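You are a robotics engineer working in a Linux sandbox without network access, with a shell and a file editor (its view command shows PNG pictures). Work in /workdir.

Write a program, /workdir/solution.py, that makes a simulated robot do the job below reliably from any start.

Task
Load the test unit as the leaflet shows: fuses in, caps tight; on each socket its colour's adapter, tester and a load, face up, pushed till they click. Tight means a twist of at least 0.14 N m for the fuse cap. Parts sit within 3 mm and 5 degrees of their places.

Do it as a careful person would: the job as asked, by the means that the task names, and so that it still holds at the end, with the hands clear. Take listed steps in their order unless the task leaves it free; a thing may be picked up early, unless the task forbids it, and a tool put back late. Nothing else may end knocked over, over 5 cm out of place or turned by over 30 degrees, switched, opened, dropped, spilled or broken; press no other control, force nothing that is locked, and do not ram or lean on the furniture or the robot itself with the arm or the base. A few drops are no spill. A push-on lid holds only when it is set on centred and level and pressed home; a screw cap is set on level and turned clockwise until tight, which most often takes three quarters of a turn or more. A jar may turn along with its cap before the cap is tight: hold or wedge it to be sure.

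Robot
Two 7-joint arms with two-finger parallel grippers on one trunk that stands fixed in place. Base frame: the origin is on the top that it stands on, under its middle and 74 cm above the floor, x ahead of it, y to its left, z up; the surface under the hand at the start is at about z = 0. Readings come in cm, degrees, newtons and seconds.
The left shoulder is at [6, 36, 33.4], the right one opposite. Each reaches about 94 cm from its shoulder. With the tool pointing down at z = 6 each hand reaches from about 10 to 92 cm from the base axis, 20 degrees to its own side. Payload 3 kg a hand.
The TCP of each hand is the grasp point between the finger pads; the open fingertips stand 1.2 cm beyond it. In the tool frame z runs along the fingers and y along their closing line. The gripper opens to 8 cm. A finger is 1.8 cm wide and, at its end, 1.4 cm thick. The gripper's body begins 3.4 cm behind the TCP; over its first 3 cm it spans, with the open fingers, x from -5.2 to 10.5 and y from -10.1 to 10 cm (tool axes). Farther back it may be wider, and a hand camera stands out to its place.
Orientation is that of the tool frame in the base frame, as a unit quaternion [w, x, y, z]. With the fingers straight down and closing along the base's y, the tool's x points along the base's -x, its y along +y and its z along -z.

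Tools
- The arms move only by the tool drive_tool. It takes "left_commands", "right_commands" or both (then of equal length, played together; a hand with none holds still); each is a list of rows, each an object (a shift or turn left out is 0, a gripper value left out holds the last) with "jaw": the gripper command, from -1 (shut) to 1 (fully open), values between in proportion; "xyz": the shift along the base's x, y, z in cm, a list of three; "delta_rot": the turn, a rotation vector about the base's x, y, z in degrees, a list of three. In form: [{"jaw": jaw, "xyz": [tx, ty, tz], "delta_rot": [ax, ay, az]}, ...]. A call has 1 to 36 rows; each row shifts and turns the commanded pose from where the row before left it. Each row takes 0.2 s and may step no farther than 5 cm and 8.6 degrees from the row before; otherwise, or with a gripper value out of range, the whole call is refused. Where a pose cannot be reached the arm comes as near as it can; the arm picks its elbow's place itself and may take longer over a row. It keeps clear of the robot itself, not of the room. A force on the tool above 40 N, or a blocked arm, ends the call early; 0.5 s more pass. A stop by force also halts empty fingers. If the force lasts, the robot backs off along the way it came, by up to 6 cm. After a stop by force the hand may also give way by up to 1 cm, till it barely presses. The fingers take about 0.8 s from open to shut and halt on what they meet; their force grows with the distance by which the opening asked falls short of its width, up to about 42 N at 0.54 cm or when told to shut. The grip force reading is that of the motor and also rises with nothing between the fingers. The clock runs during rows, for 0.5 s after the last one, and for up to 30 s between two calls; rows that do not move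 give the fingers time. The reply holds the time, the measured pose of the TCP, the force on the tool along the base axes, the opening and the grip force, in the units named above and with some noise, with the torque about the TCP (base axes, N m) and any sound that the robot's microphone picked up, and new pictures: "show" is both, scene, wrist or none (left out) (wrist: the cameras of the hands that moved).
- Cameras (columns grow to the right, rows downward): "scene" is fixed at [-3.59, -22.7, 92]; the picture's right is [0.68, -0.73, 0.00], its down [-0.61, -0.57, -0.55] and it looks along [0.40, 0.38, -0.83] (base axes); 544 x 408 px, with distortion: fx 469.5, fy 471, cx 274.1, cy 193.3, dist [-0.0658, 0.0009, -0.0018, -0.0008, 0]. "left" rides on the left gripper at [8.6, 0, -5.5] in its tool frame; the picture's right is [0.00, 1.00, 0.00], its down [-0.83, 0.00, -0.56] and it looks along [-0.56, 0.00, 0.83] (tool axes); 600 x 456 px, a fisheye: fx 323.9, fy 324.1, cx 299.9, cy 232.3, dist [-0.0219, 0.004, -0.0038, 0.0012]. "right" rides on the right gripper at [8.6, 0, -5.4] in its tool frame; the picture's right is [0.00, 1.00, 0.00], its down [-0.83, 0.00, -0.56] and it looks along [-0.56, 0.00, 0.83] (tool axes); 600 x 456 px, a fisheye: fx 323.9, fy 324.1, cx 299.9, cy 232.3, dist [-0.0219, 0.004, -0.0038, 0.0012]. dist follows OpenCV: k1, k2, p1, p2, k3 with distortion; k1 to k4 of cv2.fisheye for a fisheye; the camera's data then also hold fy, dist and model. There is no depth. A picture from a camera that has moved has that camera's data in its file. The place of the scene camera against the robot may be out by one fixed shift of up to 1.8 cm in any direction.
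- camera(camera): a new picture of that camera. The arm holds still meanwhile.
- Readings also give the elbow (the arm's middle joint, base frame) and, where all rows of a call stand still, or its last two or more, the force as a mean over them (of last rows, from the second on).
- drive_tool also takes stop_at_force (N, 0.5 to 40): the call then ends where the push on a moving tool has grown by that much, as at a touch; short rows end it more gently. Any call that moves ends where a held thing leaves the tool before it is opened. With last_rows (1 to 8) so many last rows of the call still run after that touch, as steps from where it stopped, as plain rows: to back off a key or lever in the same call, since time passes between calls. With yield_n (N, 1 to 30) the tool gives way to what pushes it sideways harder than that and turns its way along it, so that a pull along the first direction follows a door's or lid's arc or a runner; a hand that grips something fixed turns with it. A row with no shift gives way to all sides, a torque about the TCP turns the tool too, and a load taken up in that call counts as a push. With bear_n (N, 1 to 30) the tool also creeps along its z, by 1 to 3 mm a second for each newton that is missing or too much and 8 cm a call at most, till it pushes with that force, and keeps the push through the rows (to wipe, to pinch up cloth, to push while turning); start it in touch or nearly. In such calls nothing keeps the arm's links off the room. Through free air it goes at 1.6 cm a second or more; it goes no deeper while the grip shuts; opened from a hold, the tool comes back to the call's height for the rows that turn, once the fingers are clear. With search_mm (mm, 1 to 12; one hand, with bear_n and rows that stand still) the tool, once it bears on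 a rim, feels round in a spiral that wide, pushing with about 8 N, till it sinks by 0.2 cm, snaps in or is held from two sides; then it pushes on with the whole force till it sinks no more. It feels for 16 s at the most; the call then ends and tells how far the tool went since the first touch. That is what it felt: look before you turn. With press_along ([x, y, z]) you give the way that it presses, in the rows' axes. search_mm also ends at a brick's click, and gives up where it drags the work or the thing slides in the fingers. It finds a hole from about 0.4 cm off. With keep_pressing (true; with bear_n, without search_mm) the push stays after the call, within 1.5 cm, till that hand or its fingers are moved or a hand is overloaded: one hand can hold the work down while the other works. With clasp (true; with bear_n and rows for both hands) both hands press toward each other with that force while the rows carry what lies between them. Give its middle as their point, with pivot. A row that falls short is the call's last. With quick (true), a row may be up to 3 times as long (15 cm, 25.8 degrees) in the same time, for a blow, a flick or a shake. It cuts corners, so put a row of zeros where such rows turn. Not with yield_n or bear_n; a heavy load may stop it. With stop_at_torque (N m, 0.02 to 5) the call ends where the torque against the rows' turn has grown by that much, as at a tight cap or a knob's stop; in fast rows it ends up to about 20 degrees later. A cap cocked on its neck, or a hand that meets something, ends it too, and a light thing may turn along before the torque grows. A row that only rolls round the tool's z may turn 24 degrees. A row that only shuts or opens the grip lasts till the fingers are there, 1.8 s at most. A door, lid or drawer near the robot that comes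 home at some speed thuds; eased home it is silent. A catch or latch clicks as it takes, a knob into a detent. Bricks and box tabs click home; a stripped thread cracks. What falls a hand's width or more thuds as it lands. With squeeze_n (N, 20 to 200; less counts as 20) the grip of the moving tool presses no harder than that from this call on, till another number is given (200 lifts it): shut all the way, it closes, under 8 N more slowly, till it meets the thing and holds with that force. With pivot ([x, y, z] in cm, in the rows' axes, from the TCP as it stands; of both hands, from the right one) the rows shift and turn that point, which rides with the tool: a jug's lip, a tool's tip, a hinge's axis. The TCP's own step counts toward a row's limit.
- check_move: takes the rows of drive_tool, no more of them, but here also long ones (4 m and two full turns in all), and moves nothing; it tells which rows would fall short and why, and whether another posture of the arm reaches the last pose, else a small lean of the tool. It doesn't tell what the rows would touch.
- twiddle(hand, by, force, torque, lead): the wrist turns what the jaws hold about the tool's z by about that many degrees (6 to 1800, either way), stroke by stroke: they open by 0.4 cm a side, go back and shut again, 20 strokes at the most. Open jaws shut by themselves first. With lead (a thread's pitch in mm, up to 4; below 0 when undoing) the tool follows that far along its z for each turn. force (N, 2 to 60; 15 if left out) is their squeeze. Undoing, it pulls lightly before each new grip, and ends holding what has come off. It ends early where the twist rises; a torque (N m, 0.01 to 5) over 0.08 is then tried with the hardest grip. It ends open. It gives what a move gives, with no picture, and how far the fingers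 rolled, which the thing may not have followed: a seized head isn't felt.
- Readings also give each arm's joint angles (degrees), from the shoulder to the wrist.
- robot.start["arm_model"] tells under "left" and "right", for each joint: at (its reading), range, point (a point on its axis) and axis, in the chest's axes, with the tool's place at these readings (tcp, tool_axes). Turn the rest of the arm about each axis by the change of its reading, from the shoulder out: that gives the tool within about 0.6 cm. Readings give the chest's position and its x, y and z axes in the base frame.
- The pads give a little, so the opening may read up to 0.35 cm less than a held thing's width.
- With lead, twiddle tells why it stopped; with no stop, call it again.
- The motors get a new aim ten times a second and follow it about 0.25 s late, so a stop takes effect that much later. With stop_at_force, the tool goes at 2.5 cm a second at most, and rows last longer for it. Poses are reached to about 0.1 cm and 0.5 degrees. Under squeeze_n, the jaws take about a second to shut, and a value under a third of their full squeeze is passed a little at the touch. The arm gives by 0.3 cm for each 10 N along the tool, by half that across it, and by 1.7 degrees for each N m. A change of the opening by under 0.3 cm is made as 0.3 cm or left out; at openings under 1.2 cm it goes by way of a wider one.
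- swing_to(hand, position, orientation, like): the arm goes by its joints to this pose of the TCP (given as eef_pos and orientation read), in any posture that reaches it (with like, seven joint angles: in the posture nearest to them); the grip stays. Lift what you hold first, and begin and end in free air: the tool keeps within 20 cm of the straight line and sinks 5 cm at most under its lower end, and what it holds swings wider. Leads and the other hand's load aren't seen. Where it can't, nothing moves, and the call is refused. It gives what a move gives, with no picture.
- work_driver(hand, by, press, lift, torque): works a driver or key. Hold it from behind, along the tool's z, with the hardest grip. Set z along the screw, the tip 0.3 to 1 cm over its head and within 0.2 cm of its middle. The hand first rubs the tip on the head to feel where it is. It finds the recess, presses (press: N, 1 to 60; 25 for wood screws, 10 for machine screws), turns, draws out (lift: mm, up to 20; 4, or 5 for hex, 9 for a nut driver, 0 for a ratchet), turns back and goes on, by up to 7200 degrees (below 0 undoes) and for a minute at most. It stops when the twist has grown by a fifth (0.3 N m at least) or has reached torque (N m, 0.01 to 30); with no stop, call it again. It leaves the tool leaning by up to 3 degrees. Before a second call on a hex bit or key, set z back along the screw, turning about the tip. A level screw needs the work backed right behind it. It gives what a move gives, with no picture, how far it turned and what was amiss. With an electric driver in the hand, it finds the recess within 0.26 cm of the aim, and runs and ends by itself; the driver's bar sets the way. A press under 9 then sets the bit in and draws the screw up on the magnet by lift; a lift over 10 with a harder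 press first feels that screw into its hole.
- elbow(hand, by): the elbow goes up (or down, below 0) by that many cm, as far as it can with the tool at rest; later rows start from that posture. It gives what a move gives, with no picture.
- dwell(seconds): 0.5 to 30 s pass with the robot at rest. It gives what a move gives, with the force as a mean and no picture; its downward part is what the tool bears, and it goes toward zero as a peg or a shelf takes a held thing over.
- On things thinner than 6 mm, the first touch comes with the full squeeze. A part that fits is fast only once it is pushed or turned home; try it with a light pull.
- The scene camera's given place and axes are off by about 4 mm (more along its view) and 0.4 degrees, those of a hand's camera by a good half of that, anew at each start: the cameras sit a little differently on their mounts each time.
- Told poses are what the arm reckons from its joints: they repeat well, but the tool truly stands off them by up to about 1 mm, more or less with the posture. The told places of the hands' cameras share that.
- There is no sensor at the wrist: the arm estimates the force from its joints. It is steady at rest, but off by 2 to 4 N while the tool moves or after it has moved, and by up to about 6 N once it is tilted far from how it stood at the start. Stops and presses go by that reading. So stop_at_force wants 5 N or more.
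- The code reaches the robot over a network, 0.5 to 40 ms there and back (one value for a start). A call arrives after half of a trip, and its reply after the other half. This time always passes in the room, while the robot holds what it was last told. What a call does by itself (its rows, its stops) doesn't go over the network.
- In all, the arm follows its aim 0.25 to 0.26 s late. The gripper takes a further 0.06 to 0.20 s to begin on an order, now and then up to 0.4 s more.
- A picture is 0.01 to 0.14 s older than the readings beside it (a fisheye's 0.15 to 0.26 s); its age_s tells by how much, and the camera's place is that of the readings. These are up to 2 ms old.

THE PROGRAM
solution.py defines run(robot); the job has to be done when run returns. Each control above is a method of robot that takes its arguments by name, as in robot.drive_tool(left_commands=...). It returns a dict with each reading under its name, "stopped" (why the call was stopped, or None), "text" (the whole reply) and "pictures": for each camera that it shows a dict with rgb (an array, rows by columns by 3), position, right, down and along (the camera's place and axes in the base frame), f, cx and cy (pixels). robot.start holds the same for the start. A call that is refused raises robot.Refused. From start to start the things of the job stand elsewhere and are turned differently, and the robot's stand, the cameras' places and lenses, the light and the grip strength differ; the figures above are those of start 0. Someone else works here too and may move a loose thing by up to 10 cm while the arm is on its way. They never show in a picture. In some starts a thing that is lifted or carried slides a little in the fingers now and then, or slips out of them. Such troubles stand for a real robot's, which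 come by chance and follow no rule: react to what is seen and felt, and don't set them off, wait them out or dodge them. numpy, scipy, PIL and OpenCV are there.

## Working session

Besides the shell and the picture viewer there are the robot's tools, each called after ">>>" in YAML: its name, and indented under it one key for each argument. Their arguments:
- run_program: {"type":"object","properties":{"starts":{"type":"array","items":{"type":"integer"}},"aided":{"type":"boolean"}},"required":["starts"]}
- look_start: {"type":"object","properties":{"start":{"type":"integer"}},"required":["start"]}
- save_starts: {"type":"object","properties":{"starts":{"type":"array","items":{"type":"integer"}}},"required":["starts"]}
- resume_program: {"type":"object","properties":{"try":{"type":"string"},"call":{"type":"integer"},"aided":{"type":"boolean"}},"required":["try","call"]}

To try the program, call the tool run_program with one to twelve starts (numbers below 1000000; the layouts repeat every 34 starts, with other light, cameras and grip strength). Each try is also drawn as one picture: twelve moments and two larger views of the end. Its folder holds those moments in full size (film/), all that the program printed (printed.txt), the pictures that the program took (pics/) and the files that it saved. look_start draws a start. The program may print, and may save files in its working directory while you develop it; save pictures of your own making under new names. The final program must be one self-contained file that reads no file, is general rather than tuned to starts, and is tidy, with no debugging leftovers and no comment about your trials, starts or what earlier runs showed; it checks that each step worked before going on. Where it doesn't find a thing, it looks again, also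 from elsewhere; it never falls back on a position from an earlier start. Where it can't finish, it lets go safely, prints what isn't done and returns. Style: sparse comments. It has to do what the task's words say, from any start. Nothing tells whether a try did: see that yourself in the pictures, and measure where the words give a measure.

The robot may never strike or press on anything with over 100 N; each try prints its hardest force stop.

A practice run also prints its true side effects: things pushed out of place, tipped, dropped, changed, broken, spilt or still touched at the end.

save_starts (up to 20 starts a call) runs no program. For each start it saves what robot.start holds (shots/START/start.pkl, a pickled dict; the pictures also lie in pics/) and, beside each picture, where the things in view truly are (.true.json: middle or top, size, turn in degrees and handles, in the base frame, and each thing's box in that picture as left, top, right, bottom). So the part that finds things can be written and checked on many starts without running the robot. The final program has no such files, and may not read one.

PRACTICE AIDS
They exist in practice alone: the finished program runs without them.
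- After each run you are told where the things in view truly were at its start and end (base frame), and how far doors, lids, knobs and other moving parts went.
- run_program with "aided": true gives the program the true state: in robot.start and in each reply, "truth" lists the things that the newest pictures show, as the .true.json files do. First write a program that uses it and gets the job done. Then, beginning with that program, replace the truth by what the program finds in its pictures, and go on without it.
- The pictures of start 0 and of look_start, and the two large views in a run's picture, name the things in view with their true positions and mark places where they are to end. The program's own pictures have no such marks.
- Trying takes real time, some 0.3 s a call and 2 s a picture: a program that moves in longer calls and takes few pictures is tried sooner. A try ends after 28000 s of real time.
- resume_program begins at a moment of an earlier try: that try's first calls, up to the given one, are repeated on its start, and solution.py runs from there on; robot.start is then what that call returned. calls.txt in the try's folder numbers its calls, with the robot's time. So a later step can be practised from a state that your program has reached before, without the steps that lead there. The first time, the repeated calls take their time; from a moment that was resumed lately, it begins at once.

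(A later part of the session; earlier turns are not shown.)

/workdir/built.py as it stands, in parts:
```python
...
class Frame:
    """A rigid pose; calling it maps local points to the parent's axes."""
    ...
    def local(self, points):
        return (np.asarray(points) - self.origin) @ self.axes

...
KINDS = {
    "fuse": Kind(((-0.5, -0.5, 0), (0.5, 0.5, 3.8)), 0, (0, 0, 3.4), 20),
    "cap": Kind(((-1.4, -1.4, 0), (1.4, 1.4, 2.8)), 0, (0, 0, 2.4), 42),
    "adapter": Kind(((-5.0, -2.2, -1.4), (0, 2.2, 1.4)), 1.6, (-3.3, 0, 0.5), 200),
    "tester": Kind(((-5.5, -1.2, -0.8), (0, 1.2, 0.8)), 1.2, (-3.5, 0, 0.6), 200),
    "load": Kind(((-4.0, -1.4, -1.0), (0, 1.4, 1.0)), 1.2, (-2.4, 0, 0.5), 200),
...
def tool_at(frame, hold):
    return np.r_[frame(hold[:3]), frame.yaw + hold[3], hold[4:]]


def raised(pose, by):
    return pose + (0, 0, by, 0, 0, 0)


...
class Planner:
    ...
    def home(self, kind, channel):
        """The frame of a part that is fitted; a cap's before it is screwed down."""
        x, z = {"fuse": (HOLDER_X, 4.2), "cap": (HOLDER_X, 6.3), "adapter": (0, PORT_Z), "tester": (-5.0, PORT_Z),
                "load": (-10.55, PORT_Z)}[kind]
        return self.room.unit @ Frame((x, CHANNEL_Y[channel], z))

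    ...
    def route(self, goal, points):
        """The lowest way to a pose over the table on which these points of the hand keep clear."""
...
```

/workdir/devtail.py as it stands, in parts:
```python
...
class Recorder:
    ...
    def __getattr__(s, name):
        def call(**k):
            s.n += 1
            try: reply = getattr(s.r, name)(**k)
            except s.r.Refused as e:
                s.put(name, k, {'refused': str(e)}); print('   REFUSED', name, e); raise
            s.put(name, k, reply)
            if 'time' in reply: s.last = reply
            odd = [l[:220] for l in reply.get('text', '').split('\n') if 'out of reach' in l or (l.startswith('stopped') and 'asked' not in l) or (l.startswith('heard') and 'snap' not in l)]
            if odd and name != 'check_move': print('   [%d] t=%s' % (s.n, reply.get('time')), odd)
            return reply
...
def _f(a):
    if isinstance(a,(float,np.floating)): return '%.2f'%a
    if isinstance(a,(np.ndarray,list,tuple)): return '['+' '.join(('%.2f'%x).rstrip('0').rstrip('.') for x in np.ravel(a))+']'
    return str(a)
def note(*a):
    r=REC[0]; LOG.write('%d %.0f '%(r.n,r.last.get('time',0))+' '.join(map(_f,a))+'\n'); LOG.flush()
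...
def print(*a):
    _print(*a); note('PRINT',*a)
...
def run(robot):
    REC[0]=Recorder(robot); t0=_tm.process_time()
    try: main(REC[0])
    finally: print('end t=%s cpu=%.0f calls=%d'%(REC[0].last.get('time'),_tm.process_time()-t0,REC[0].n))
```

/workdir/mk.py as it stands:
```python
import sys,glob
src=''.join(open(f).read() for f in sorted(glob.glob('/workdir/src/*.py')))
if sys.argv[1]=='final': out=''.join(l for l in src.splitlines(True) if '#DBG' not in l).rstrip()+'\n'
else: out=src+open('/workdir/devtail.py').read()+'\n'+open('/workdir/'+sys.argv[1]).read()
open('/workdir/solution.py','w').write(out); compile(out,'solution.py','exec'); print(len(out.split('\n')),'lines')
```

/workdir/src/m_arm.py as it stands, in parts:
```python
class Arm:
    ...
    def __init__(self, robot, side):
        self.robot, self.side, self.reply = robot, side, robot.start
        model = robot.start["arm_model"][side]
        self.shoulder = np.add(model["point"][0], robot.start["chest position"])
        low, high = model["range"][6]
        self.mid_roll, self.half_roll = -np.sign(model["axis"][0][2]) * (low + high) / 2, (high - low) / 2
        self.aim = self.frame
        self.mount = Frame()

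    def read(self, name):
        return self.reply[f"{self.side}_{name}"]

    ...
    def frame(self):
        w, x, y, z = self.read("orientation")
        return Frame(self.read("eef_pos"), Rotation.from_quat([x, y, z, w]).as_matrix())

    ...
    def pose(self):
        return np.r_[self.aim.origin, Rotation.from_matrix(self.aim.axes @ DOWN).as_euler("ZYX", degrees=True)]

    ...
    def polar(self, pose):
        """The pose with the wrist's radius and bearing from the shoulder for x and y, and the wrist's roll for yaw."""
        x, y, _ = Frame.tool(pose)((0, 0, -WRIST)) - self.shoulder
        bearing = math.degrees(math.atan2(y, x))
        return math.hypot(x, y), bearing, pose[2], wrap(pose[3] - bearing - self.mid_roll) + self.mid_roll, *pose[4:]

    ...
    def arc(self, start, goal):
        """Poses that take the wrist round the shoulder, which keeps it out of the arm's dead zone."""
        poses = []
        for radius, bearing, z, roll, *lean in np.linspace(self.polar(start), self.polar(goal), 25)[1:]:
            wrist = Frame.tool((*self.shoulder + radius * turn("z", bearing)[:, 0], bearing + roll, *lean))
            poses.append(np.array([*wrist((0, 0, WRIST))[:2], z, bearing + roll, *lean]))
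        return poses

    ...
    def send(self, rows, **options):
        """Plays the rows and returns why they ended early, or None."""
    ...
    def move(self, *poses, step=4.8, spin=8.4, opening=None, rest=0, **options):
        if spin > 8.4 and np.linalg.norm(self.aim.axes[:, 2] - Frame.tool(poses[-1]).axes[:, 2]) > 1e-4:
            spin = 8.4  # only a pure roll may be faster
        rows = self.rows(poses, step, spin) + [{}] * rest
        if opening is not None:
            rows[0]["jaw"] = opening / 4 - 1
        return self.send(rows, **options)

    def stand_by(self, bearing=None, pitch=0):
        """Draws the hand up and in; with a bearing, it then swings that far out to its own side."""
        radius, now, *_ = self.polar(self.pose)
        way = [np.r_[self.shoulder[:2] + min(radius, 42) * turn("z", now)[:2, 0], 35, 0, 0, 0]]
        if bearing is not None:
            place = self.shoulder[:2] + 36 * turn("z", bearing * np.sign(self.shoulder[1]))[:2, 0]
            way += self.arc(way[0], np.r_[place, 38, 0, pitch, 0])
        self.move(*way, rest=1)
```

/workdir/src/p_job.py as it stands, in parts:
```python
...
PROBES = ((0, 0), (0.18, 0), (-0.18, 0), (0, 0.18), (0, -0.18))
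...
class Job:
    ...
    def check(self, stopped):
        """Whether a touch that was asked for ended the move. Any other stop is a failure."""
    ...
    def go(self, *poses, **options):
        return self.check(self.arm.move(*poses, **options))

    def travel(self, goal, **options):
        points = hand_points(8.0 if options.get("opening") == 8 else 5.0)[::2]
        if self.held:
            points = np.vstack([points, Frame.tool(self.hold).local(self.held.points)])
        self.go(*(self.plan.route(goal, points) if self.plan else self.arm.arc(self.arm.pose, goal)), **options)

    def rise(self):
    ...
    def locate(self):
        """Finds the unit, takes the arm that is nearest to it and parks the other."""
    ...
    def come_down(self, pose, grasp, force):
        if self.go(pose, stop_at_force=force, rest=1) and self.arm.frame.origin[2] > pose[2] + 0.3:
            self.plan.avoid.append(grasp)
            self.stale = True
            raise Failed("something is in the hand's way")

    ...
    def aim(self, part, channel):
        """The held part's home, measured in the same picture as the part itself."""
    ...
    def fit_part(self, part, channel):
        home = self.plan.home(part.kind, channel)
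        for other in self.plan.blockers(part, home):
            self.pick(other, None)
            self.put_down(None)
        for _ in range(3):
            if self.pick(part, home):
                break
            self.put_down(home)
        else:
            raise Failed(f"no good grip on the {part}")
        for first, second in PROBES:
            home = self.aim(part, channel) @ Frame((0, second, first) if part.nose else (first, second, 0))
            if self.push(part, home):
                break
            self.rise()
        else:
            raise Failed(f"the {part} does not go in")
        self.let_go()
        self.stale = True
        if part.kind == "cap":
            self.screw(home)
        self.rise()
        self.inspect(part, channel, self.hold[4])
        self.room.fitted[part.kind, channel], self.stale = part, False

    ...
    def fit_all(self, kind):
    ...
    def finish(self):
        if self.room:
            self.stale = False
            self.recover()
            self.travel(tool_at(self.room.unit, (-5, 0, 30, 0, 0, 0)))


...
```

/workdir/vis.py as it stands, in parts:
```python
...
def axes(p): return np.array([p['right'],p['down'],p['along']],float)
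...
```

```bash
cd /workdir; python3 - <<'E'
import re
s=open('devtail.py').read()
s=s.replace("""    if isinstance(a,(np.ndarray,list,tuple)): return""","""    if isinstance(a,(list,tuple)) and any(isinstance(x,str) for x in a): return ' / '.join(map(str,a))
    if isinstance(a,(np.ndarray,list,tuple)): return""")
s=s.replace("""    try: main(REC[0])
""","""    try: main(REC[0])
    except Exception as e:
        import traceback; print('CRASH',repr(e),' < '.join('%s:%d'%(f.name,f.lineno) for f in traceback.extract_tb(e.__traceback__)[::-1]))
""")
s=s.replace("print('   [%d] t=%s' % (s.n, reply.get('time')), odd)","note('ODD', odd)")
s=s.replace("print('   REFUSED', name, e)","note('REFUSED', name, e)")
open('devtail.py','w').write(s)

s=open('src/m_arm.py').read()
s=s.replace("""        self.mid_roll, self.half_roll = -np.sign(model["axis"][0][2]) * (low + high) / 2, (high - low) / 2
""","""        self.sense = np.sign(model["axis"][0][2])
        self.mid_roll, self.half_roll = -self.sense * (low + high) / 2, (high - low) / 2
""")
s=s.replace("""    def stand_by(""","""    def unwind(self):
        \"\"\"Rows let the joints twist against each other; this brings them back to the plain posture.\"\"\"
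        joints = self.read("joint angles")
        if abs(joints[2]) > 25 or abs(joints[4]) > 100:
            _, bearing, _, roll, *_ = self.polar(self.pose)
            x, y, z, w = Rotation.from_matrix(self.aim.axes).as_quat().tolist()
            like = [self.sense * bearing, joints[1], 0, joints[3], 0, joints[5], -self.sense * roll]
            self.reply = self.robot.swing_to(hand=self.side, position=self.aim.origin.tolist(), orientation=[w, x, y, z],
                                             like=[float(angle) for angle in like])
            note("unwind", joints, self.read("joint angles"), self.frame.origin - self.aim.origin)  #DBG
            if self.reply["stopped"]:
                self.aim = self.frame

    def stand_by(""")
open('src/m_arm.py','w').write(s)

s=open('src/p_job.py').read()
s=s.replace("""        self.go(*(self.plan.route(goal, points) if self.plan else self.arm.arc(self.arm.pose, goal)), **options)
""","""        for _ in range(3):
            self.arm.unwind()
            way = self.plan.route(goal, points) if self.plan else self.arm.arc(self.arm.pose, goal)
            stopped = self.arm.move(*way, **options)
            if stopped != "out of reach":
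                break
        self.check(stopped)
        self.arm.unwind()
""")
open('src/p_job.py','w').write(s)
E
cat > e4.py <<'E'
OFF=[(0,0),(0.25,0),(0,0.25),(-0.2,-0.2)]
class J(Job):
    k=0
    def feel_hold(self, view):
        if self.held.kind!='fuse': return Job.feel_hold(self,view)
    def screw(self,home): return True
    def tr(self,part):
        nm={'fuse':'cartridge','cap':'fuse cap','adapter':'adapter','tester':'tester','load':'load'}[part.kind]
        F=self.arm.frame; T=[t for t in self.arm.reply.get('truth',[]) if nm in t['name']]
        if not T: return ''
        t=min(T,key=lambda t:np.linalg.norm(np.subtract(t['centre'],F.origin)))
        return 'T %s tilt %s yaw %s rel %s'%(t['centre'],t['tilt'],t['yaw'],_f(F.local(t['centre'])))
    def push(self, part, home, approach=True):
        depth, beyond, force, slack = {"fuse": (2.3, -0.55, 7, 1.2), "cap": (1.8, 0.15, 7, 0.3)}.get(part.kind, (part.nose, 0.9, 24, 0.3))
        way = home.axes[:, 0] if part.nose else -home.axes[:, 2]
        a,b=OFF[self.k%4]; self.k+=1
        goal = tool_at(home@Frame((0,a,b) if part.nose else (a,b,0)), self.hold); goal0=tool_at(home,self.hold)
        def at(distance): return goal + np.r_[way * distance, 0, 0, 0]
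        start = at(-depth - 0.6)
        self.go(raised(start, self.arm.pose[2] - start[2]), raised(start, 2.5))
        self.come_down(start, start, 10)
        miss=start[:3]-self.arm.frame.origin; goal[:3]+=miss
        self.go(at(-depth-0.3),rest=1)
        def where(): return home.axes.T@(self.arm.frame.origin-goal0[:3])
        note('pre',part,(a,b),'miss',miss,'at',where(),self.tr(part))
        self.go(at(beyond), step=0.2, stop_at_force=min(force,10))
        reached = (self.arm.frame.origin - goal0[:3]) @ way
        note("push", where(), self.arm.read("wrist_force"), self.arm.reply.get("heard"),self.tr(part))
        if reached<-slack:
            t0=self.arm.reply['time']
            s=self.arm.send([{}],bear_n=force if part.nose else 8,search_mm=5,press_along=way.tolist())
            reached = (self.arm.frame.origin - goal0[:3]) @ way
            keys=[l for l in self.arm.reply['text'].split('\n') if not l.startswith(('left_','right_','time','chest','left joints','right joints'))]
            note('search',self.arm.reply['time']-t0,where(),self.arm.read("wrist_force"),self.tr(part),keys)
            if reached<-slack: self.go(self.arm.pose+np.r_[way*(-depth-.6-reached),0,0,0])
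        return reached > -slack
def main(robot):
    job=J(robot)
    if int(robot.start['left_eef_pos'][0]*100)%2: KINDS['fuse']=KINDS['fuse']._replace(squeeze=42)
    print('squeeze',KINDS['fuse'].squeeze)
    job.locate()
    global TRIES,PROBES
    TRIES=2; PROBES=((0,0),(0,0))
    for kind in KINDS: job.fit_all(kind)
    job.finish()
E
python3 mk.py e4.py
```

```text
1375 lines
```

>>> run_program:
  starts: [0,11,1,2,3,5]
  aided: true

```text
start 0: the program ran to its end; ended at 1118 s after 669 calls; force stops 0; side effects: none; picture: runs/029_start0/film.png
truly, at the start (base frame, cm): cartridge fuse middle [43.7, 33.0, 1.9], turned 73.0 degrees; cartridge fuse middle [39.8, 3.7, 1.9], turned 166.0 degrees; cartridge fuse middle [36.3, 21.1, 1.9], turned -79.0 degrees; cartridge fuse middle [14.0, -1.0, 1.9], turned -179.0 degrees; power adapter middle [38.0, 39.8, 1.6], turned -85.0 degrees; usb tester middle [23.4, -12.2, 0.8], turned -78.0 degrees; load resistor middle [32.0, 10.0, 1.0], turned -114.0 degrees; fuse cap middle [18.2, 20.8, 1.4], turned -49.0 degrees; power adapter middle [28.6, 40.0, 1.6], turned -94.0 degrees; usb tester middle [22.1, 1.3, 0.8], turned -91.0 degrees; load resistor middle [37.0, -9.4, 1.0], turned -114.0 degrees; fuse cap middle [43.2, 20.6, 1.4], turned -102.0 degrees; power adapter middle [38.4, 47.0, 1.6], turned -87.0 degrees; usb tester middle [37.1, -2.0, 0.8], turned -93.0 degrees; load resistor middle [39.8, 11.8, 1.0], turned -117.0 degrees; fuse cap middle [38.9, 58.0, 1.4], turned 112.0 degrees
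truly, at the end (base frame, cm): power adapter middle [43.3, 31.3, 3.2], turned -90.0 degrees; usb tester middle [37.6, 31.2, 3.1], turned -89.0 degrees; load resistor middle [32.8, 8.7, 3.0], turned -90.0 degrees; fuse cap middle [49.7, 8.8, 7.7], turned -48.0 degrees; power adapter middle [43.3, 23.8, 3.2], turned -90.0 degrees; usb tester middle [37.7, 23.8, 3.2], turned -90.0 degrees; load resistor middle [19.7, 6.6, 1.0], turned -75.0 degrees; fuse cap middle [49.7, 16.3, 7.7], turned -102.0 degrees; power adapter middle [43.3, 16.3, 3.2], turned -90.0 degrees; usb tester middle [37.6, 16.2, 3.2], turned -88.0 degrees; load resistor middle [32.7, 23.7, 3.2], turned -90.0 degrees; fuse cap middle [49.7, 23.8, 7.7], turned 141.0 degrees; power adapter middle [43.3, 8.8, 3.2], turned -90.0 degrees; usb tester middle [37.7, 8.7, 3.1], turned -90.0 degrees; load resistor middle [41.4, -7.4, 1.0], turned 111.0 degrees; fuse cap middle [49.7, 31.3, 7.7], turned 44.0 degrees
squeeze 20
blue channel, tester: the blue tester slipped out
red channel, load: the load does not go in
green channel, load: the load does not go in
red channel, load: the load slipped out
green channel, load: the load is not where it was
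end t=1118.2 cpu=87 calls=669

start 11: the program ran to its end; ended at 1180 s after 661 calls; force stops 0; side effects: none; picture: runs/029_start11/film.png
truly, at the start (base frame, cm): cartridge fuse middle [40.1, -10.6, 1.9], turned -105.0 degrees; cartridge fuse middle [38.8, -27.2, 1.9], turned -44.0 degrees; cartridge fuse middle [43.2, -13.7, 1.9], turned 146.0 degrees; power adapter middle [38.0, -0.2, 1.6], turned -85.0 degrees; usb tester middle [24.6, -49.9, 0.8], turned -82.0 degrees; load resistor middle [20.9, -44.0, 1.0], turned -83.0 degrees; fuse cap middle [17.6, -9.3, 1.4], turned 133.0 degrees; power adapter middle [28.6, 0.0, 1.6], turned -94.0 degrees; usb tester middle [25.6, -28.1, 0.8], turned -89.0 degrees; load resistor middle [34.0, -51.9, 1.0], turned -123.0 degrees; fuse cap middle [27.5, -34.5, 1.4], turned -178.0 degrees; power adapter middle [38.4, 7.0, 1.6], turned -87.0 degrees; usb tester middle [34.6, -43.0, 0.8], turned -75.0 degrees; load resistor middle [48.2, -42.2, 1.0], turned -89.0 degrees; fuse cap middle [31.7, -8.0, 1.4], turned -133.0 degrees; power adapter middle [28.4, 6.7, 1.6], turned -92.0 degrees
truly, at the end (base frame, cm): cartridge fuse middle [49.7, -8.7, 6.1], turned -104.0 degrees; cartridge fuse middle [49.7, -16.3, 6.1], turned -35.0 degrees; cartridge fuse middle [49.7, -23.8, 6.1], turned 148.0 degrees; power adapter middle [43.3, -8.7, 3.2], turned -90.0 degrees; usb tester middle [37.7, -8.8, 3.2], turned -89.0 degrees; load resistor middle [36.4, -40.6, 1.0], turned -60.0 degrees; fuse cap middle [49.7, -23.7, 7.7], turned 135.0 degrees; power adapter middle [43.3, -16.2, 3.2], turned -90.0 degrees; usb tester middle [37.6, -16.3, 3.3], turned -89.0 degrees; load resistor middle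 [34.0, -51.9, 1.0], turned -123.0 degrees; fuse cap middle [49.7, -31.2, 7.7], turned -175.0 degrees; power adapter middle [43.3, -23.7, 3.2], turned -91.0 degrees; usb tester middle [37.6, -23.5, 3.2], turned -93.0 degrees; load resistor middle [48.2, -42.2, 1.0], turned -89.0 degrees; fuse cap middle [49.7, -8.7, 7.7], turned -178.0 degrees; power adapter middle [43.3, -31.2, 3.2], turned -90.0 degrees
squeeze 42
blue channel, tester: the blue tester is not where it was
red channel, load: the load does not go in
yellow channel, load: the load does not go in
green channel, load: the load does not go in
blue channel, load: the load does not go in
red channel, load: the load does not go in
yellow channel, load: the load does not go in
green channel, load: the load does not go in
blue channel, load: the load does not go in
end t=1180.0 cpu=73 calls=661

start 1: the program ran to its end; ended at 867 s after 538 calls; force stops 1, the hardest at 40 N; side effects: none; picture: runs/029_start1/film.png
truly, at the start (base frame, cm): cartridge fuse middle [19.3, -6.0, 1.9], turned 4.0 degrees; cartridge fuse middle [26.6, 29.5, 1.9], turned -10.0 degrees; cartridge fuse middle [14.8, 7.6, 1.9], turned 1.0 degrees; cartridge fuse middle [39.1, 56.0, 1.9], turned 98.0 degrees; power adapter middle [37.8, 38.7, 1.6], turned -90.0 degrees; usb tester middle [25.7, -11.3, 0.8], turned -110.0 degrees; load resistor middle [25.1, 7.6, 1.0], turned -74.0 degrees; fuse cap middle [14.3, -1.5, 1.4], turned -132.0 degrees; power adapter middle [27.9, 40.8, 1.6], turned -89.0 degrees; usb tester middle [24.9, -3.3, 0.8], turned -120.0 degrees; load resistor middle [35.8, -12.3, 1.0], turned -111.0 degrees; fuse cap middle [14.5, 16.6, 1.4], turned -166.0 degrees; power adapter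 middle [38.6, 46.8, 1.6], turned -87.0 degrees; usb tester middle [36.1, -3.7, 0.8], turned -72.0 degrees; load resistor middle [38.7, 9.2, 1.0], turned -120.0 degrees; fuse cap middle [61.9, 47.8, 1.4], turned -159.0 degrees
truly, at the end (base frame, cm): power adapter middle [43.3, 31.3, 3.2], turned -90.0 degrees; usb tester middle [37.7, 31.3, 3.2], turned -90.0 degrees; load resistor middle [32.8, 23.8, 3.2], turned -90.0 degrees; fuse cap middle [49.7, 31.3, 7.7], turned -164.0 degrees; power adapter middle [43.3, 23.8, 3.2], turned -90.0 degrees; usb tester middle [37.7, 23.7, 3.2], turned -90.0 degrees; load resistor middle [32.8, 16.2, 3.1], turned -90.0 degrees; fuse cap middle [49.7, 16.3, 7.7], turned -121.0 degrees; power adapter middle [43.3, 16.2, 3.2], turned -90.0 degrees; usb tester middle [37.7, 16.2, 3.1], turned -90.0 degrees; load resistor middle [32.8, 31.3, 3.2], turned -90.0 degrees; fuse cap middle [49.7, 8.8, 7.7], turned -83.0 degrees; power adapter middle [43.3, 8.8, 3.2], turned -90.0 degrees; usb tester middle [37.7, 8.7, 3.1], turned -90.0 degrees; load resistor middle [32.8, 8.8, 3.1], turned -90.0 degrees; fuse cap middle [49.7, 23.8, 7.7], turned -9.0 degrees
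squeeze 42
yellow channel, adapter: the yellow adapter is not where it was
end t=867.0 cpu=60 calls=538

start 2: the program ran to its end; ended at 1010 s after 610 calls; force stops 2, the hardest at 40 N; side effects: none; picture: runs/029_start2/film.png
truly, at the start (base frame, cm): cartridge fuse middle [40.4, -27.0, 1.9], turned -94.0 degrees; cartridge fuse middle [36.1, -28.8, 1.9], turned -41.0 degrees; cartridge fuse middle [41.5, -10.6, 1.9], turned -27.0 degrees; cartridge fuse middle [30.4, -16.3, 1.9], turned -116.0 degrees; power adapter middle [37.6, 0.4, 1.6], turned -84.0 degrees; usb tester middle [22.6, -43.6, 0.8], turned -117.0 degrees; load resistor middle [23.8, -32.8, 1.0], turned -102.0 degrees; fuse cap middle [14.2, -5.9, 1.4], turned 111.0 degrees; power adapter middle [28.6, 0.0, 1.6], turned -94.0 degrees; usb tester middle [25.7, -38.2, 0.8], turned -91.0 degrees; load resistor middle [33.5, -52.6, 1.0], turned -102.0 degrees; fuse cap middle [38.3, -21.5, 1.4], turned -89.0 degrees; power adapter middle [38.4, 7.0, 1.6], turned -87.0 degrees; usb tester middle [33.3, -43.0, 0.8], turned -89.0 degrees; load resistor middle [48.1, -41.1, 1.0], turned -89.0 degrees; fuse cap middle [32.1, -26.5, 1.4], turned -90.0 degrees
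truly, at the end (base frame, cm): cartridge fuse middle [49.7, -23.8, 6.1], turned -92.0 degrees; cartridge fuse middle [49.7, -16.3, 6.1], turned -30.0 degrees; cartridge fuse middle [49.7, -31.2, 6.1], turned 5.0 degrees; cartridge fuse middle [49.7, -8.7, 6.1], turned -116.0 degrees; power adapter middle [43.3, -8.7, 3.2], turned -90.0 degrees; usb tester middle [37.7, -8.7, 3.2], turned -90.0 degrees; load resistor middle [32.8, -23.7, 3.1], turned -90.0 degrees; fuse cap middle [49.7, -23.7, 7.7], turned 97.0 degrees; power adapter middle [43.3, -16.2, 3.2], turned -90.0 degrees; usb tester middle [37.7, -16.2, 3.2], turned -90.0 degrees; load resistor middle [38.1, -45.4, 1.0], turned -90.0 degrees; fuse cap middle [49.7, -16.2, 7.7], turned -89.0 degrees; power adapter middle [43.3, -23.7, 3.2], turned -90.0 degrees; usb tester middle [37.7, -23.7, 3.1], turned -90.0 degrees; load resistor middle [32.8, -8.7, 3.2], turned -90.0 degrees; fuse cap middle [49.7, -8.7, 7.7], turned -90.0 degrees
squeeze 20
red channel, tester: the red tester is not where it was
red channel, load: the load does not go in
blue channel, load: the load does not go in
blue channel, load: the load does not go in
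end t=1010.3 cpu=65 calls=610

start 3: the program ran to its end; ended at 1055 s after 610 calls; force stops 1, the hardest at 40 N; side effects: none; picture: runs/029_start3/film.png
truly, at the start (base frame, cm): cartridge fuse middle [40.0, 54.8, 1.9], turned -127.0 degrees; cartridge fuse middle [20.2, 45.8, 1.9], turned -61.0 degrees; cartridge fuse middle [30.5, 15.9, 1.9], turned 92.0 degrees; cartridge fuse middle [34.1, 2.8, 1.9], turned 161.0 degrees; power adapter middle [38.7, 39.5, 1.6], turned -84.0 degrees; usb tester middle [19.5, -7.4, 0.8], turned -74.0 degrees; load resistor middle [16.3, 4.5, 1.0], turned -108.0 degrees; fuse cap middle [35.1, 16.0, 1.4], turned 178.0 degrees; power adapter middle [26.5, 40.3, 1.6], turned -89.0 degrees; usb tester middle [18.9, 10.3, 0.8], turned -82.0 degrees; load resistor middle [33.5, -12.6, 1.0], turned -75.0 degrees; fuse cap middle [37.1, 22.7, 1.4], turned 3.0 degrees; power adapter middle [37.7, 46.7, 1.6], turned -84.0 degrees; usb tester middle [45.9, -3.6, 0.8], turned -97.0 degrees; load resistor middle [42.1, 9.5, 1.0], turned -74.0 degrees; fuse cap middle [37.8, 28.4, 1.4], turned 42.0 degrees
truly, at the end (base frame, cm): power adapter middle [43.3, 31.3, 3.2], turned -90.0 degrees; usb tester middle [37.7, 31.2, 3.1], turned -90.0 degrees; load resistor middle [32.8, 16.3, 3.1], turned -90.0 degrees; fuse cap middle [49.7, 16.3, 7.7], turned 179.0 degrees; power adapter middle [43.3, 23.8, 3.2], turned -91.0 degrees; usb tester middle [37.6, 23.9, 3.0], turned -93.0 degrees; load resistor middle [21.5, 7.7, 1.0], turned -90.0 degrees; fuse cap middle [49.7, 23.8, 7.7], turned -27.0 degrees; power adapter middle [43.3, 16.3, 3.2], turned -90.0 degrees; usb tester middle [37.7, 16.3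, 3.2], turned -90.0 degrees; load resistor middle [32.8, 8.8, 3.0], turned -90.0 degrees; fuse cap middle [49.7, 8.8, 7.7], turned 42.0 degrees; power adapter middle [43.3, 8.8, 3.2], turned -90.0 degrees; usb tester middle [37.7, 8.8, 3.1], turned -90.0 degrees; load resistor middle [32.8, 31.2, 3.2], turned -90.0 degrees; fuse cap middle [49.7, 31.2, 7.7], turned 33.0 degrees
squeeze 42
red channel, tester: the red tester does not go in
yellow channel, load: the load does not go in
yellow channel, load: the load does not go in
end t=1055.2 cpu=58 calls=610

start 5: the program ran to its end; ended at 1360 s after 623 calls; force stops 0; side effects: none; picture: runs/029_start5/film.png
truly, at the start (base frame, cm): cartridge fuse middle [40.1, 25.6, 1.9], turned -47.0 degrees; cartridge fuse middle [43.0, 10.1, 1.9], turned -94.0 degrees; cartridge fuse middle [35.2, 18.6, 1.9], turned -44.0 degrees; cartridge fuse middle [34.9, 28.0, 1.9], turned -10.0 degrees; power adapter middle [38.5, 40.3, 1.6], turned -82.0 degrees; usb tester middle [27.9, -9.9, 0.8], turned -100.0 degrees; load resistor middle [17.2, 1.0, 1.0], turned -113.0 degrees; fuse cap middle [28.7, 21.6, 1.4], turned 24.0 degrees; power adapter middle [29.4, 40.7, 1.6], turned -90.0 degrees; usb tester middle [20.6, 16.1, 0.8], turned -97.0 degrees; load resistor middle [40.4, -13.3, 1.0], turned -97.0 degrees; fuse cap middle [42.5, 4.7, 1.4], turned -93.0 degrees; power adapter middle [38.4, 47.0, 1.6], turned -87.0 degrees; usb tester middle [29.2, -3.3, 0.8], turned -89.0 degrees; load resistor middle [43.6, -1.7, 1.0], turned -70.0 degrees; fuse cap middle [39.5, 31.5, 1.4], turned -61.0 degrees
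truly, at the end (base frame, cm): cartridge fuse middle [47.4, 29.2, 6.3], turned -86.0 degrees; cartridge fuse middle [47.8, 7.0, 6.3], turned 91.0 degrees; cartridge fuse middle [48.8, 22.1, 6.3], turned -89.0 degrees; cartridge fuse middle [48.8, 14.6, 6.3], turned -85.0 degrees; power adapter middle [37.9, 40.1, 1.6], turned -86.0 degrees; usb tester middle [27.9, -9.9, 0.8], turned -100.0 degrees; load resistor middle [17.2, 1.0, 1.0], turned -113.0 degrees; fuse cap middle [50.6, 6.8, 7.7], turned 44.0 degrees; power adapter middle [49.0, 46.8, 1.4], turned -90.0 degrees; usb tester middle [20.6, 16.1, 0.8], turned -97.0 degrees; load resistor middle [40.4, -13.3, 1.0], turned -97.0 degrees; power adapter middle [15.7, -8.6, 1.4], turned -90.0 degrees; usb tester middle [29.2, -3.3, 0.8], turned -89.0 degrees; load resistor middle [43.6, -1.7, 1.0], turned -70.0 degrees; fuse cap middle [37.0, -5.1, 1.4], turned -98.0 degrees; power adapter middle [38.2, 48.4, 1.6], turned -90.0 degrees
squeeze 20
red channel, cap: the cap does not go in
yellow channel, cap: the cap does not go in
green channel, cap: the cap does not go in
blue channel, cap: the cap does not go in
red channel, cap: the cap does not go in
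yellow channel, cap: the cap does not go in
green channel, cap: the cap does not go in
red channel, adapter: the red adapter slipped out
green channel, adapter: the green adapter does not go in
yellow channel, adapter: the yellow adapter does not go in
blue channel, adapter: it found no way there; nothing moved
red channel, adapter: it found no way there; nothing moved
yellow channel, adapter: the yellow adapter does not go in
green channel, adapter: the green adapter does not go in
blue channel, adapter: the blue adapter does not go in
end t=1360.0 cpu=71 calls=623
```

```bash
cd /workdir; head -30 runs/029_start5/log.txt | cut -c1-330; echo; grep -h unwind runs/029_start0/log.txt | head -12| cut -c1-200; grep -c unwind runs/029*/log.txt; grep -h "ODD\|REFUSED" runs/029*/log.txt | cut -c1-260 | head -40
```

```text
0 0 PRINT squeeze 20
0 0 unit 0.73 [45.2 18.4 0]
4 14 unwind [4.7 22 42.1 110.5 5.5 58 71.9] [29.2 17.4 15.3 110.1 17 59.8 64.5] [-0.03 -0.02 0.01]
21 31 cal [45.04 18.54 0] -0.06 0.43
21 31 stock 20 {}
22 31 pick fuse [-5.06 7.46] 1.04 [0 0 3.4 0 0 0] 2.50 True
25 59 low 0.80 [-0.05 -0.19 0.03] 0.05
28 64 shut 0.95 -0.05 3.37
31 66 sight 0.58 [-0.12 0.12 0] -0.09
34 70 pre fuse [0 0] miss [0.03 0.01 0.01] at [-0.05 -0 2.61] T [49.7, 29.8, 8.7] tilt 1 yaw -47.0 rel [-0.16 -0.1 1.48]
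35 72 push [0.11 0.01 1.64] [1.6 -0.2 0.7] None T [49.9, 29.8, 7.7] tilt 1 yaw -47.0 rel [-0.2 -0.11 1.51]
36 89 search 17.10 [0.32 0.12 1.29] [-0.1 1.7 6.6] T [49.7, 29.9, 7.7] tilt 14 yaw -35.0 rel [0.22 -0.12 1.16] the left tool went since the first touch: [0.24, 0.06, -0.34]
40 91 sight 0.59 [-0.08 0.07 -0.02] -0.15
43 95 pre fuse [0.25 0] miss [0.07 0.15 0.34] at [0.21 -0.01 2.62] T [49.7, 29.7, 9.0] tilt 15 yaw -34.0 rel [0.13 -0.14 1.16]
44 98 push [0.27 -0.01 1.34] [1.8 -0.8 -0.5] None T [49.7, 29.7, 7.7] tilt 16 yaw -34.0 rel [0.19 -0.14 1.18]
45 111 ODD stopped in row 1 (left hand): it sank and bears again, or is held from two sides; the commanded pose is now the measured one
45 111 search 13.80 [-0.04 -0.2 0.35] [0.4 -1.2 1.6] T [48.7, 29.5, 7.4] tilt 48 yaw -44.0 rel [0.89 -0.14 0.49] the left tool went since the first touch: [-0.33, -0.19, -0.95] / stopped in row 1 (left hand): it sank and bears again, or is held from two sides; the commanded pose is now the measured one
49 114 sight 0.60 [-0.1 0.15 -0.01] -0.08
49 114 seen 0.56 [-0 -0.09 -0.27]
50 114 pick fuse [-9.93 0.34] 0.91 [0 0 3.4 0 0 0] 2.50 True
53 122 low 0.57 [-0.03 -0.17 0.01] 0.02
56 126 shut 0.94 0.01 3.45
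59 129 sight 0.59 [-0.1 0.11 0.08] -0.19
62 133 pre fuse [0 0.25] miss [0.05 0.04 -0.03] at [0.07 0.3 2.55] T [49.8, 22.6, 8.8] tilt 0 yaw -44.0 rel [-0.08 -0.11 1.49]
63 134 push [0.1 0.29 2.29] [-0.1 -0.8 0.1] None T [49.9, 22.6, 8.5] tilt 1 yaw -43.0 rel [-0.15 -0.1 1.53]
64 141 ODD stopped in row 1 (left hand): it sank and bears again, or is held from two sides; the commanded pose is now the measured one
64 141 search 6.60 [0.28 0.05 1.39] [1.1 -0.8 0.3] T [49.9, 22.3, 7.7] tilt 5 yaw -41.0 rel [0.03 -0.16 1.43] the left tool went since the first touch: [0.12, -0.26, -0.88] / stopped in row 1 (left hand): it sank and bears again, or is held from two sides; the commanded pose is now the measured one
68 143 sight 0.59 [-0.11 0.15 0.1] -0.16
71 147 pre fuse [-0.2 -0.2] miss [-0.03 0.08 -0.01] at [-0.23 -0.12 2.58] T [49.4, 22.2, 8.9] tilt 5 yaw -41.0 rel [0 -0.1 1.43]
72 149 push [-0.2 -0.11 1.37] [0.2 0.5 1.9] None T [49.4, 22.2, 7.7] tilt 6 yaw -41.0 rel [0.03 -0.11 1.42]

42 81 unwind [38.6 -5.5 41.5 160.4 8.6 24 102] [74.8 -4.2 3.3 160.4 0.5 23.7 107.6] [-0.04 0.01 0.02]
50 94 unwind [50.3 1.2 -34.5 146.9 1.1 32.1 14.9] [24.6 1 -8.8 146.8 -0.1 32.1 15.9] [-0.04 0.01 0.06]
119 183 unwind [8.7 -2.2 -43.4 157.1 -3.2 24.5 -62] [-32 -1.5 -2 157.1 0 24.5 -64.1] [0.01 -0.02 -0.02]
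139 212 unwind [-15 -4.7 34.5 165.8 -31.1 4.6 50.6] [-8.5 -4.2 27.2 165.3 -34.9 5.1 53.3] [-0.03 0.02 0]
146 222 unwind [-8.9 -4.3 27.9 165.5 -34.4 5.1 53.1] [-8.9 -4.3 27.8 165.4 -34.5 5.1 53.2] [-0.03 -0 0.02]
148 224 unwind [-3.3 -1.5 27.9 154.9 -23.5 13.9 46.9] [-3.4 -1.5 27.9 154.9 -23.5 13.8 46.9] [-0.01 -0 0]
158 238 unwind [-3.2 -0.4 27.2 153.7 -23.5 14.3 46.3] [-3.1 -0.6 27.3 153.7 -23.1 14.5 46] [0.04 -0.01 0.02]
161 240 unwind [-3.1 -0.6 27.3 153.7 -23.1 14.5 46] [-3.1 -0.6 27.3 153.7 -23.1 14.5 46] [0.04 -0.01 0.02]
184 272 unwind [2.7 11.1 28.9 134.7 -9 36 38.4] [32.7 9.6 -0.6 135 0.4 35.3 31.7] [-0.01 -0 0]
229 336 unwind [15.3 -25.6 66.1 170.7 21.2 26.5 88.5] [50.3 -14.4 17.9 170.4 -22.8 26.9 118.1] [-0 -0 -0.01]
231 341 unwind [19.4 -15.7 -46.9 168.4 -27.1 25 1.1] [-21 -11.9 1.3 169.4 1.3 22.6 -18.1] [0.02 0.06 0.01]
247 365 unwind [-3.6 -0.1 32.6 155.2 0.8 25.1 27.7] [-3.5 -0.3 32.6 155.1 0.9 25.5 27.6] [0.05 -0.01 0.02]
runs/029_start0/log.txt:26
runs/029_start1/log.txt:29
runs/029_start11/log.txt:13
runs/029_start2/log.txt:22
runs/029_start3/log.txt:14
runs/029_start5/log.txt:22
35 73 ODD stopped in row 1 (left hand): it sank and bears again, or is held from two sides; the commanded pose is now the measured one
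56 104 ODD stopped in row 1 (left hand): it sank and bears again, or is held from two sides; the commanded pose is now the measured one
75 129 ODD stopped in row 1 (left hand): it sank and bears again, or is held from two sides; the commanded pose is now the measured one
94 153 ODD stopped in row 1 (left hand): it sank and bears again, or is held from two sides; the commanded pose is now the measured one
132 207 ODD stopped in row 1 (left hand): it sank and bears again, or is held from two sides; the commanded pose is now the measured one
154 235 ODD stopped in row 1 (left hand): it sank and bears again, or is held from two sides; the commanded pose is now the measured one
190 283 ODD stopped in row 1 (left hand): it sank and bears again, or is held from two sides; the commanded pose is now the measured one
209 310 ODD stopped in row 1 (left hand): it sank and bears again, or is held from two sides; the commanded pose is now the measured one
244 362 ODD stopped in row 1 (left hand): it sank and bears again, or is held from two sides; the commanded pose is now the measured one
279 412 ODD stopped in row 1 (left hand): it sank and bears again, or is held from two sides; the commanded pose is now the measured one
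313 459 ODD stopped in row 1 (left hand): it sank and bears again, or is held from two sides; the commanded pose is now the measured one
343 521 ODD stopped in row 1 (left hand): it sank and bears again, or is held from two sides; the commanded pose is now the measured one
363 555 ODD stopped in row 1 (left hand): it sank and bears again, or is held from two sides; the commanded pose is now the measured one
396 600 ODD stopped in row 1 (left hand): it sank and bears again, or is held from two sides; the commanded pose is now the measured one
411 620 ODD heard: thud / stopped in row 3 (left hand): the held thing left the tool; the commanded pose is now the measured one
454 704 ODD stopped in row 1 (left hand): it sank and bears again, or is held from two sides; the commanded pose is now the measured one
515 839 ODD stopped in row 1 (left hand): it sank and bears again, or is held from two sides; the commanded pose is now the measured one
576 970 ODD stopped in row 1 (left hand): it sank and bears again, or is held from two sides; the commanded pose is now the measured one
588 991 ODD stopped in row 4 (left hand): the held thing left the tool; the commanded pose is now the measured one
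59 107 ODD stopped in row 1 (left hand): the force on the tool passed its limit at 40 N (the readings are from after the stop); the commanded pose is now the measured one
79 135 ODD stopped in row 1 (left hand): it sank and bears again, or is held from two sides; the commanded pose is now the measured one
99 161 ODD stopped in row 1 (left hand): it sank and bears again, or is held from two sides; the commanded pose is now the measured one
139 215 ODD stopped in row 1 (left hand): it sank and bears again, or is held from two sides; the commanded pose is now the measured one
179 280 ODD stopped in row 1 (left hand): it sank and bears again, or is held from two sides; the commanded pose is now the measured one
199 313 ODD stopped in row 1 (left hand): it sank and bears again, or is held from two sides; the commanded pose is now the measured one
236 371 ODD stopped in row 1 (left hand): it sank and bears again, or is held from two sides; the commanded pose is now the measured one
310 492 ODD stopped in row 1 (left hand): it sank and bears again, or is held from two sides; the commanded pose is now the measured one
330 522 ODD stopped in row 1 (left hand): it sank and bears again, or is held from two sides; the commanded pose is now the measured one
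349 558 ODD stopped in row 1 (left hand): it sank and bears again, or is held from two sides; the commanded pose is now the measured one
369 588 ODD stopped in row 1 (left hand): it sank and bears again, or is held from two sides; the commanded pose is now the measured one
388 615 ODD stopped in row 1 (left hand): it sank and bears again, or is held from two sides; the commanded pose is now the measured one
407 642 ODD stopped in row 1 (left hand): it sank and bears again, or is held from two sides; the commanded pose is now the measured one
436 700 ODD stopped in row 1 (left hand): it sank and bears again, or is held from two sides; the commanded pose is now the measured one
455 726 ODD stopped in row 1 (left hand): it sank and bears again, or is held from two sides; the commanded pose is now the measured one
490 785 ODD stopped in row 1 (left hand): it sank and bears again, or is held from two sides; the commanded pose is now the measured one
532 861 ODD stopped in row 1 (left hand): it sank and bears again, or is held from two sides; the commanded pose is now the measured one
35 69 ODD stopped in row 1 (right hand): it sank and bears again, or is held from two sides; the commanded pose is now the measured one
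54 97 ODD stopped in row 1 (right hand): it sank and bears again, or is held from two sides; the commanded pose is now the measured one
73 120 ODD stopped in row 1 (right hand): it sank and bears again, or is held from two sides; the commanded pose is now the measured one
94 149 ODD stopped in row 1 (right hand): it sank and bears again, or is held from two sides; the commanded pose is now the measured one
```

```bash
cd /workdir; grep -E " (pre|push|search|seen) " runs/029_start1/log.txt | cut -c1-420 | sed 's/ tilt / t/; s/ yaw / y/' | head -44
```

```text
38 74 pre fuse [0 0] miss [0.02 -0 -0.01] at [-0.01 0 2.59] T [49.7, 31.2, 8.7] t0 y16.0 rel [-0.22 -0.05 1.45]
39 76 push [-0.01 -0.02 0.48] [0.7 -0.1 -1.2] None T [49.7, 31.2, 6.6] t0 y16.0 rel [-0.21 -0.03 1.44]
43 79 seen 0.93 [-0 -0.01 -0.06]
57 100 pre fuse [0.25 0] miss [0.01 -0.01 0.02] at [0.24 0 2.64] T [50.0, 23.7, 8.7] t1 y-11.0 rel [-0.05 0.01 1.45]
58 102 push [0.27 -0.03 2.45] [0.3 -0.6 1.1] None T [50.0, 23.7, 8.5] t1 y-11.0 rel [-0.02 0.04 1.46]
59 107 search 5.30 [-0.07 0.14 0.36] [-0.6 -0.1 0.6] T [49.7, 23.8, 6.4] t1 y-11.0 rel [-0.06 -0.02 1.47] the left tool went since the first touch: [-0.34, 0.16, -2.08] / stops so far: 1, the hardest at 40 N / stopped in row 1 (left hand): the force on the tool passed its limit at 40 N (the readings are from after the stop); the commanded pose is now the measured one
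63 110 seen 0.70 [-0 0.03 -0.12]
77 129 pre fuse [0 0.25] miss [0.01 -0 -0.01] at [-0.03 0.26 2.6] T [49.8, 16.5, 8.7] t1 y53.0 rel [-0.17 -0.03 1.5]
78 130 push [-0.02 0.26 2.43] [-0.2 0.4 -0.8] None T [49.8, 16.5, 8.5] t1 y53.0 rel [-0.16 -0.03 1.53]
79 135 search 4.80 [-0.04 0.04 0.23] [-1.7 0.3 0.1] T [49.7, 16.3, 6.3] t2 y53.0 rel [-0.08 -0 1.53] the left tool went since the first touch: [-0.03, -0.22, -2.18] / stops so far: 1, the hardest at 40 N / stopped in row 1 (left hand): it sank and bears again, or is held from two sides; the commanded pose is now the measured one
83 138 seen 0.92 [-0 0.04 -0.09]
97 155 pre fuse [-0.2 -0.2] miss [-0 0.02 0.01] at [-0.21 -0.21 2.59] T [49.6, 8.5, 8.7] t0 y-10.0 rel [-0.71 -0.01 1.3]
98 157 push [-0.18 -0.21 2.4] [0.4 0.6 -0.8] None T [49.6, 8.5, 8.5] t0 y-10.0 rel [-0.69 -0.01 1.32]
99 161 search 4.40 [-0.14 0.03 0.53] [-0.3 -0.6 -1.5] T [49.6, 8.7, 6.6] t0 y-10.0 rel [-0.66 -0.05 1.37] the left tool went since the first touch: [0.02, 0.24, -1.87] / stops so far: 1, the hardest at 40 N / stopped in row 1 (left hand): it sank and bears again, or is held from two sides; the commanded pose is now the measured one
103 164 seen 0.99 [-0 -0.01 -0.24]
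118 186 pre cap [0 0] miss [0.01 0 -0] at [0.01 0.01 2.15] T [49.8, 31.2, 9.8] t1 y-162.0 rel [-0 -0.06 0.99]
119 189 push [-0.1 0.01 0.03] [-1.6 0.6 -6.5] None T [49.7, 31.2, 7.7] t0 y-164.0 rel [-0.02 -0.05 0.97]
124 193 seen 0.65 [0 0.03 0.31]
137 210 pre cap [0.25 0] miss [-0.02 0.02 -0.04] at [0.25 0.03 2.09] T [49.7, 31.3, 7.7] t0 y-164.0 rel [0.29 7.52 2.97]
138 212 push [0.25 -0.02 0.66] [0.1 -0.1 2.2] None T [49.7, 31.3, 7.7] t0 y-164.0 rel [0.3 7.56 1.56]
139 215 search 2.70 [0.1 0.01 0.05] [-0.1 -0.4 0.2] T [49.7, 31.3, 7.7] t0 y-164.0 rel [0.13 7.53 0.98] the left tool went since the first touch: [-0.15, 0.03, -0.56] / stops so far: 1, the hardest at 40 N / stopped in row 1 (left hand): it sank and bears again, or is held from two sides; the commanded pose is now the measured one
143 217 seen 0.71 [0 0.01 0.34]
157 236 pre cap [0 0.25] miss [-0.03 -0.01 -0.03] at [0.03 0.27 2.12] T [49.7, 16.5, 9.9] t0 y-121.0 rel [-0.35 -0 0.91]
158 240 push [-0 0.15 0.2] [1.3 0.1 0.1] None T [49.7, 16.4, 7.9] t0 y-121.0 rel [-0.41 0.02 0.97]
162 242 seen 0.92 [-0.01 0.01 0.28]
177 270 pre cap [-0.2 -0.2] miss [-0.02 0.01 -0.06] at [-0.19 -0.15 2.08] T [49.7, 8.6, 9.7] t0 y-84.0 rel [0.21 0 1.06]
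178 273 push [-0.13 -0.23 0.68] [-0.5 0.6 2] None T [49.7, 8.5, 8.3] t0 y-84.0 rel [0.27 -0.02 1.05]
179 280 search 7.70 [-0.16 0.01 0.05] [-1.2 -0.1 3.5] T [49.7, 8.8, 7.7] t0 y-83.0 rel [0.23 0.04 1.02] the left tool went since the first touch: [0.03, 0.23, -0.3] / stops so far: 1, the hardest at 40 N / stopped in row 1 (left hand): it sank and bears again, or is held from two sides; the commanded pose is now the measured one
183 283 seen 0.76 [-0 -0 0.37]
197 302 pre red adapter [0 0] miss [-0.02 0.01 -0] at [-1.94 -0.02 -0.03] T [41.5, 31.3, 3.1] t90 y-90.0 rel [-1.75 0.04 0.53]
198 304 push [-0.77 -0.02 -0.02] [0.5 -0.3 -1.4] None T [42.7, 31.3, 3.2] t90 y-90.0 rel [-1.78 0.04 0.44]
199 313 search 8.60 [-0.19 0.02 0.07] [-0.5 0 -1.5] T [43.3, 31.3, 3.2] t90 y-90.0 rel [-1.8 0.01 0.51] the left tool went since the first touch: [0.56, 0.03, 0.05] / heard: snap / stops so far: 1, the hardest at 40 N / stopped in row 1 (left hand): it sank and bears again, or is held from two sides; the commanded pose is now the measured one
203 317 seen 0.97 [-0.11 0.01 0.03]
234 365 pre green adapter [0.25 0] miss [0.01 -0.05 -0] at [-1.92 0.19 -0.03] T [41.5, 16.5, 3.2] t90 y-90.0 rel [-1.72 -0 0.45]
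235 367 push [-1.77 0.21 -0.05] [0.4 0.4 -1.1] None T [41.7, 16.5, 3.1] t90 y-91.0 rel [-1.77 -0.02 0.53]
236 371 search 4.10 [-0.16 -0.02 0.01] [-2 -1.9 -1] T [43.3, 16.3, 3.2] t90 y-90.0 rel [-1.76 0 0.48] the left tool went since the first touch: [1.6, -0.25, 0.0] / heard: snap / stops so far: 1, the hardest at 40 N / stopped in row 1 (left hand): it sank and bears again, or is held from two sides; the commanded pose is now the measured one
242 377 seen 0.97 [-0.12 0 0.03]
308 487 pre blue adapter [0 0.25] miss [0.05 -0 0.02] at [-1.89 -0.04 0.23] T [43.3, 16.3, 3.2] t90 y-90.0 rel [-3.47 7.6 0.71]
309 488 push [-1.76 0 0.26] [-1.2 1.4 -0.2] None T [43.3, 16.3, 3.2] t90 y-90.0 rel [-3.34 7.56 0.74]
310 492 search 4.00 [-0.18 -0 0.11] [-1.6 -0.7 -2.5] T [43.3, 16.3, 3.2] t90 y-90.0 rel [-1.8 7.55 0.56] the left tool went since the first touch: [1.13, -0.01, -0.04] / heard: snap / stops so far: 1, the hardest at 40 N / stopped in row 1 (left hand): it sank and bears again, or is held from two sides; the commanded pose is now the measured one
314 495 seen 0.96 [-0.11 0.01 0.05]
328 515 pre yellow adapter [-0.2 -0.2] miss [0 -0.03 -0.01] at [-1.91 -0.21 -0.2] T [41.6, 23.5, 2.9] t90 y-90.0 rel [-1.94 -0.03 0.58]
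329 516 push [-1.8 -0.25 -0.26] [0.4 -0.5 -0.9] None T [41.7, 23.5, 2.8] t90 y-90.0 rel [-1.93 0.01 0.62]
330 522 search 6.30 [-0.18 -0 0.07] [-1.9 -0.2 -0.8] T [43.3, 23.7, 3.2] t90 y-90.0 rel [-1.91 -0.05 0.54] the left tool went since the first touch: [1.6, 0.21, 0.31] / heard: snap / stops so far: 1, the hardest at 40 N / stopped in row 1 (left hand): it sank and bears again, or is held from two sides; the commanded pose is now the measured one
```

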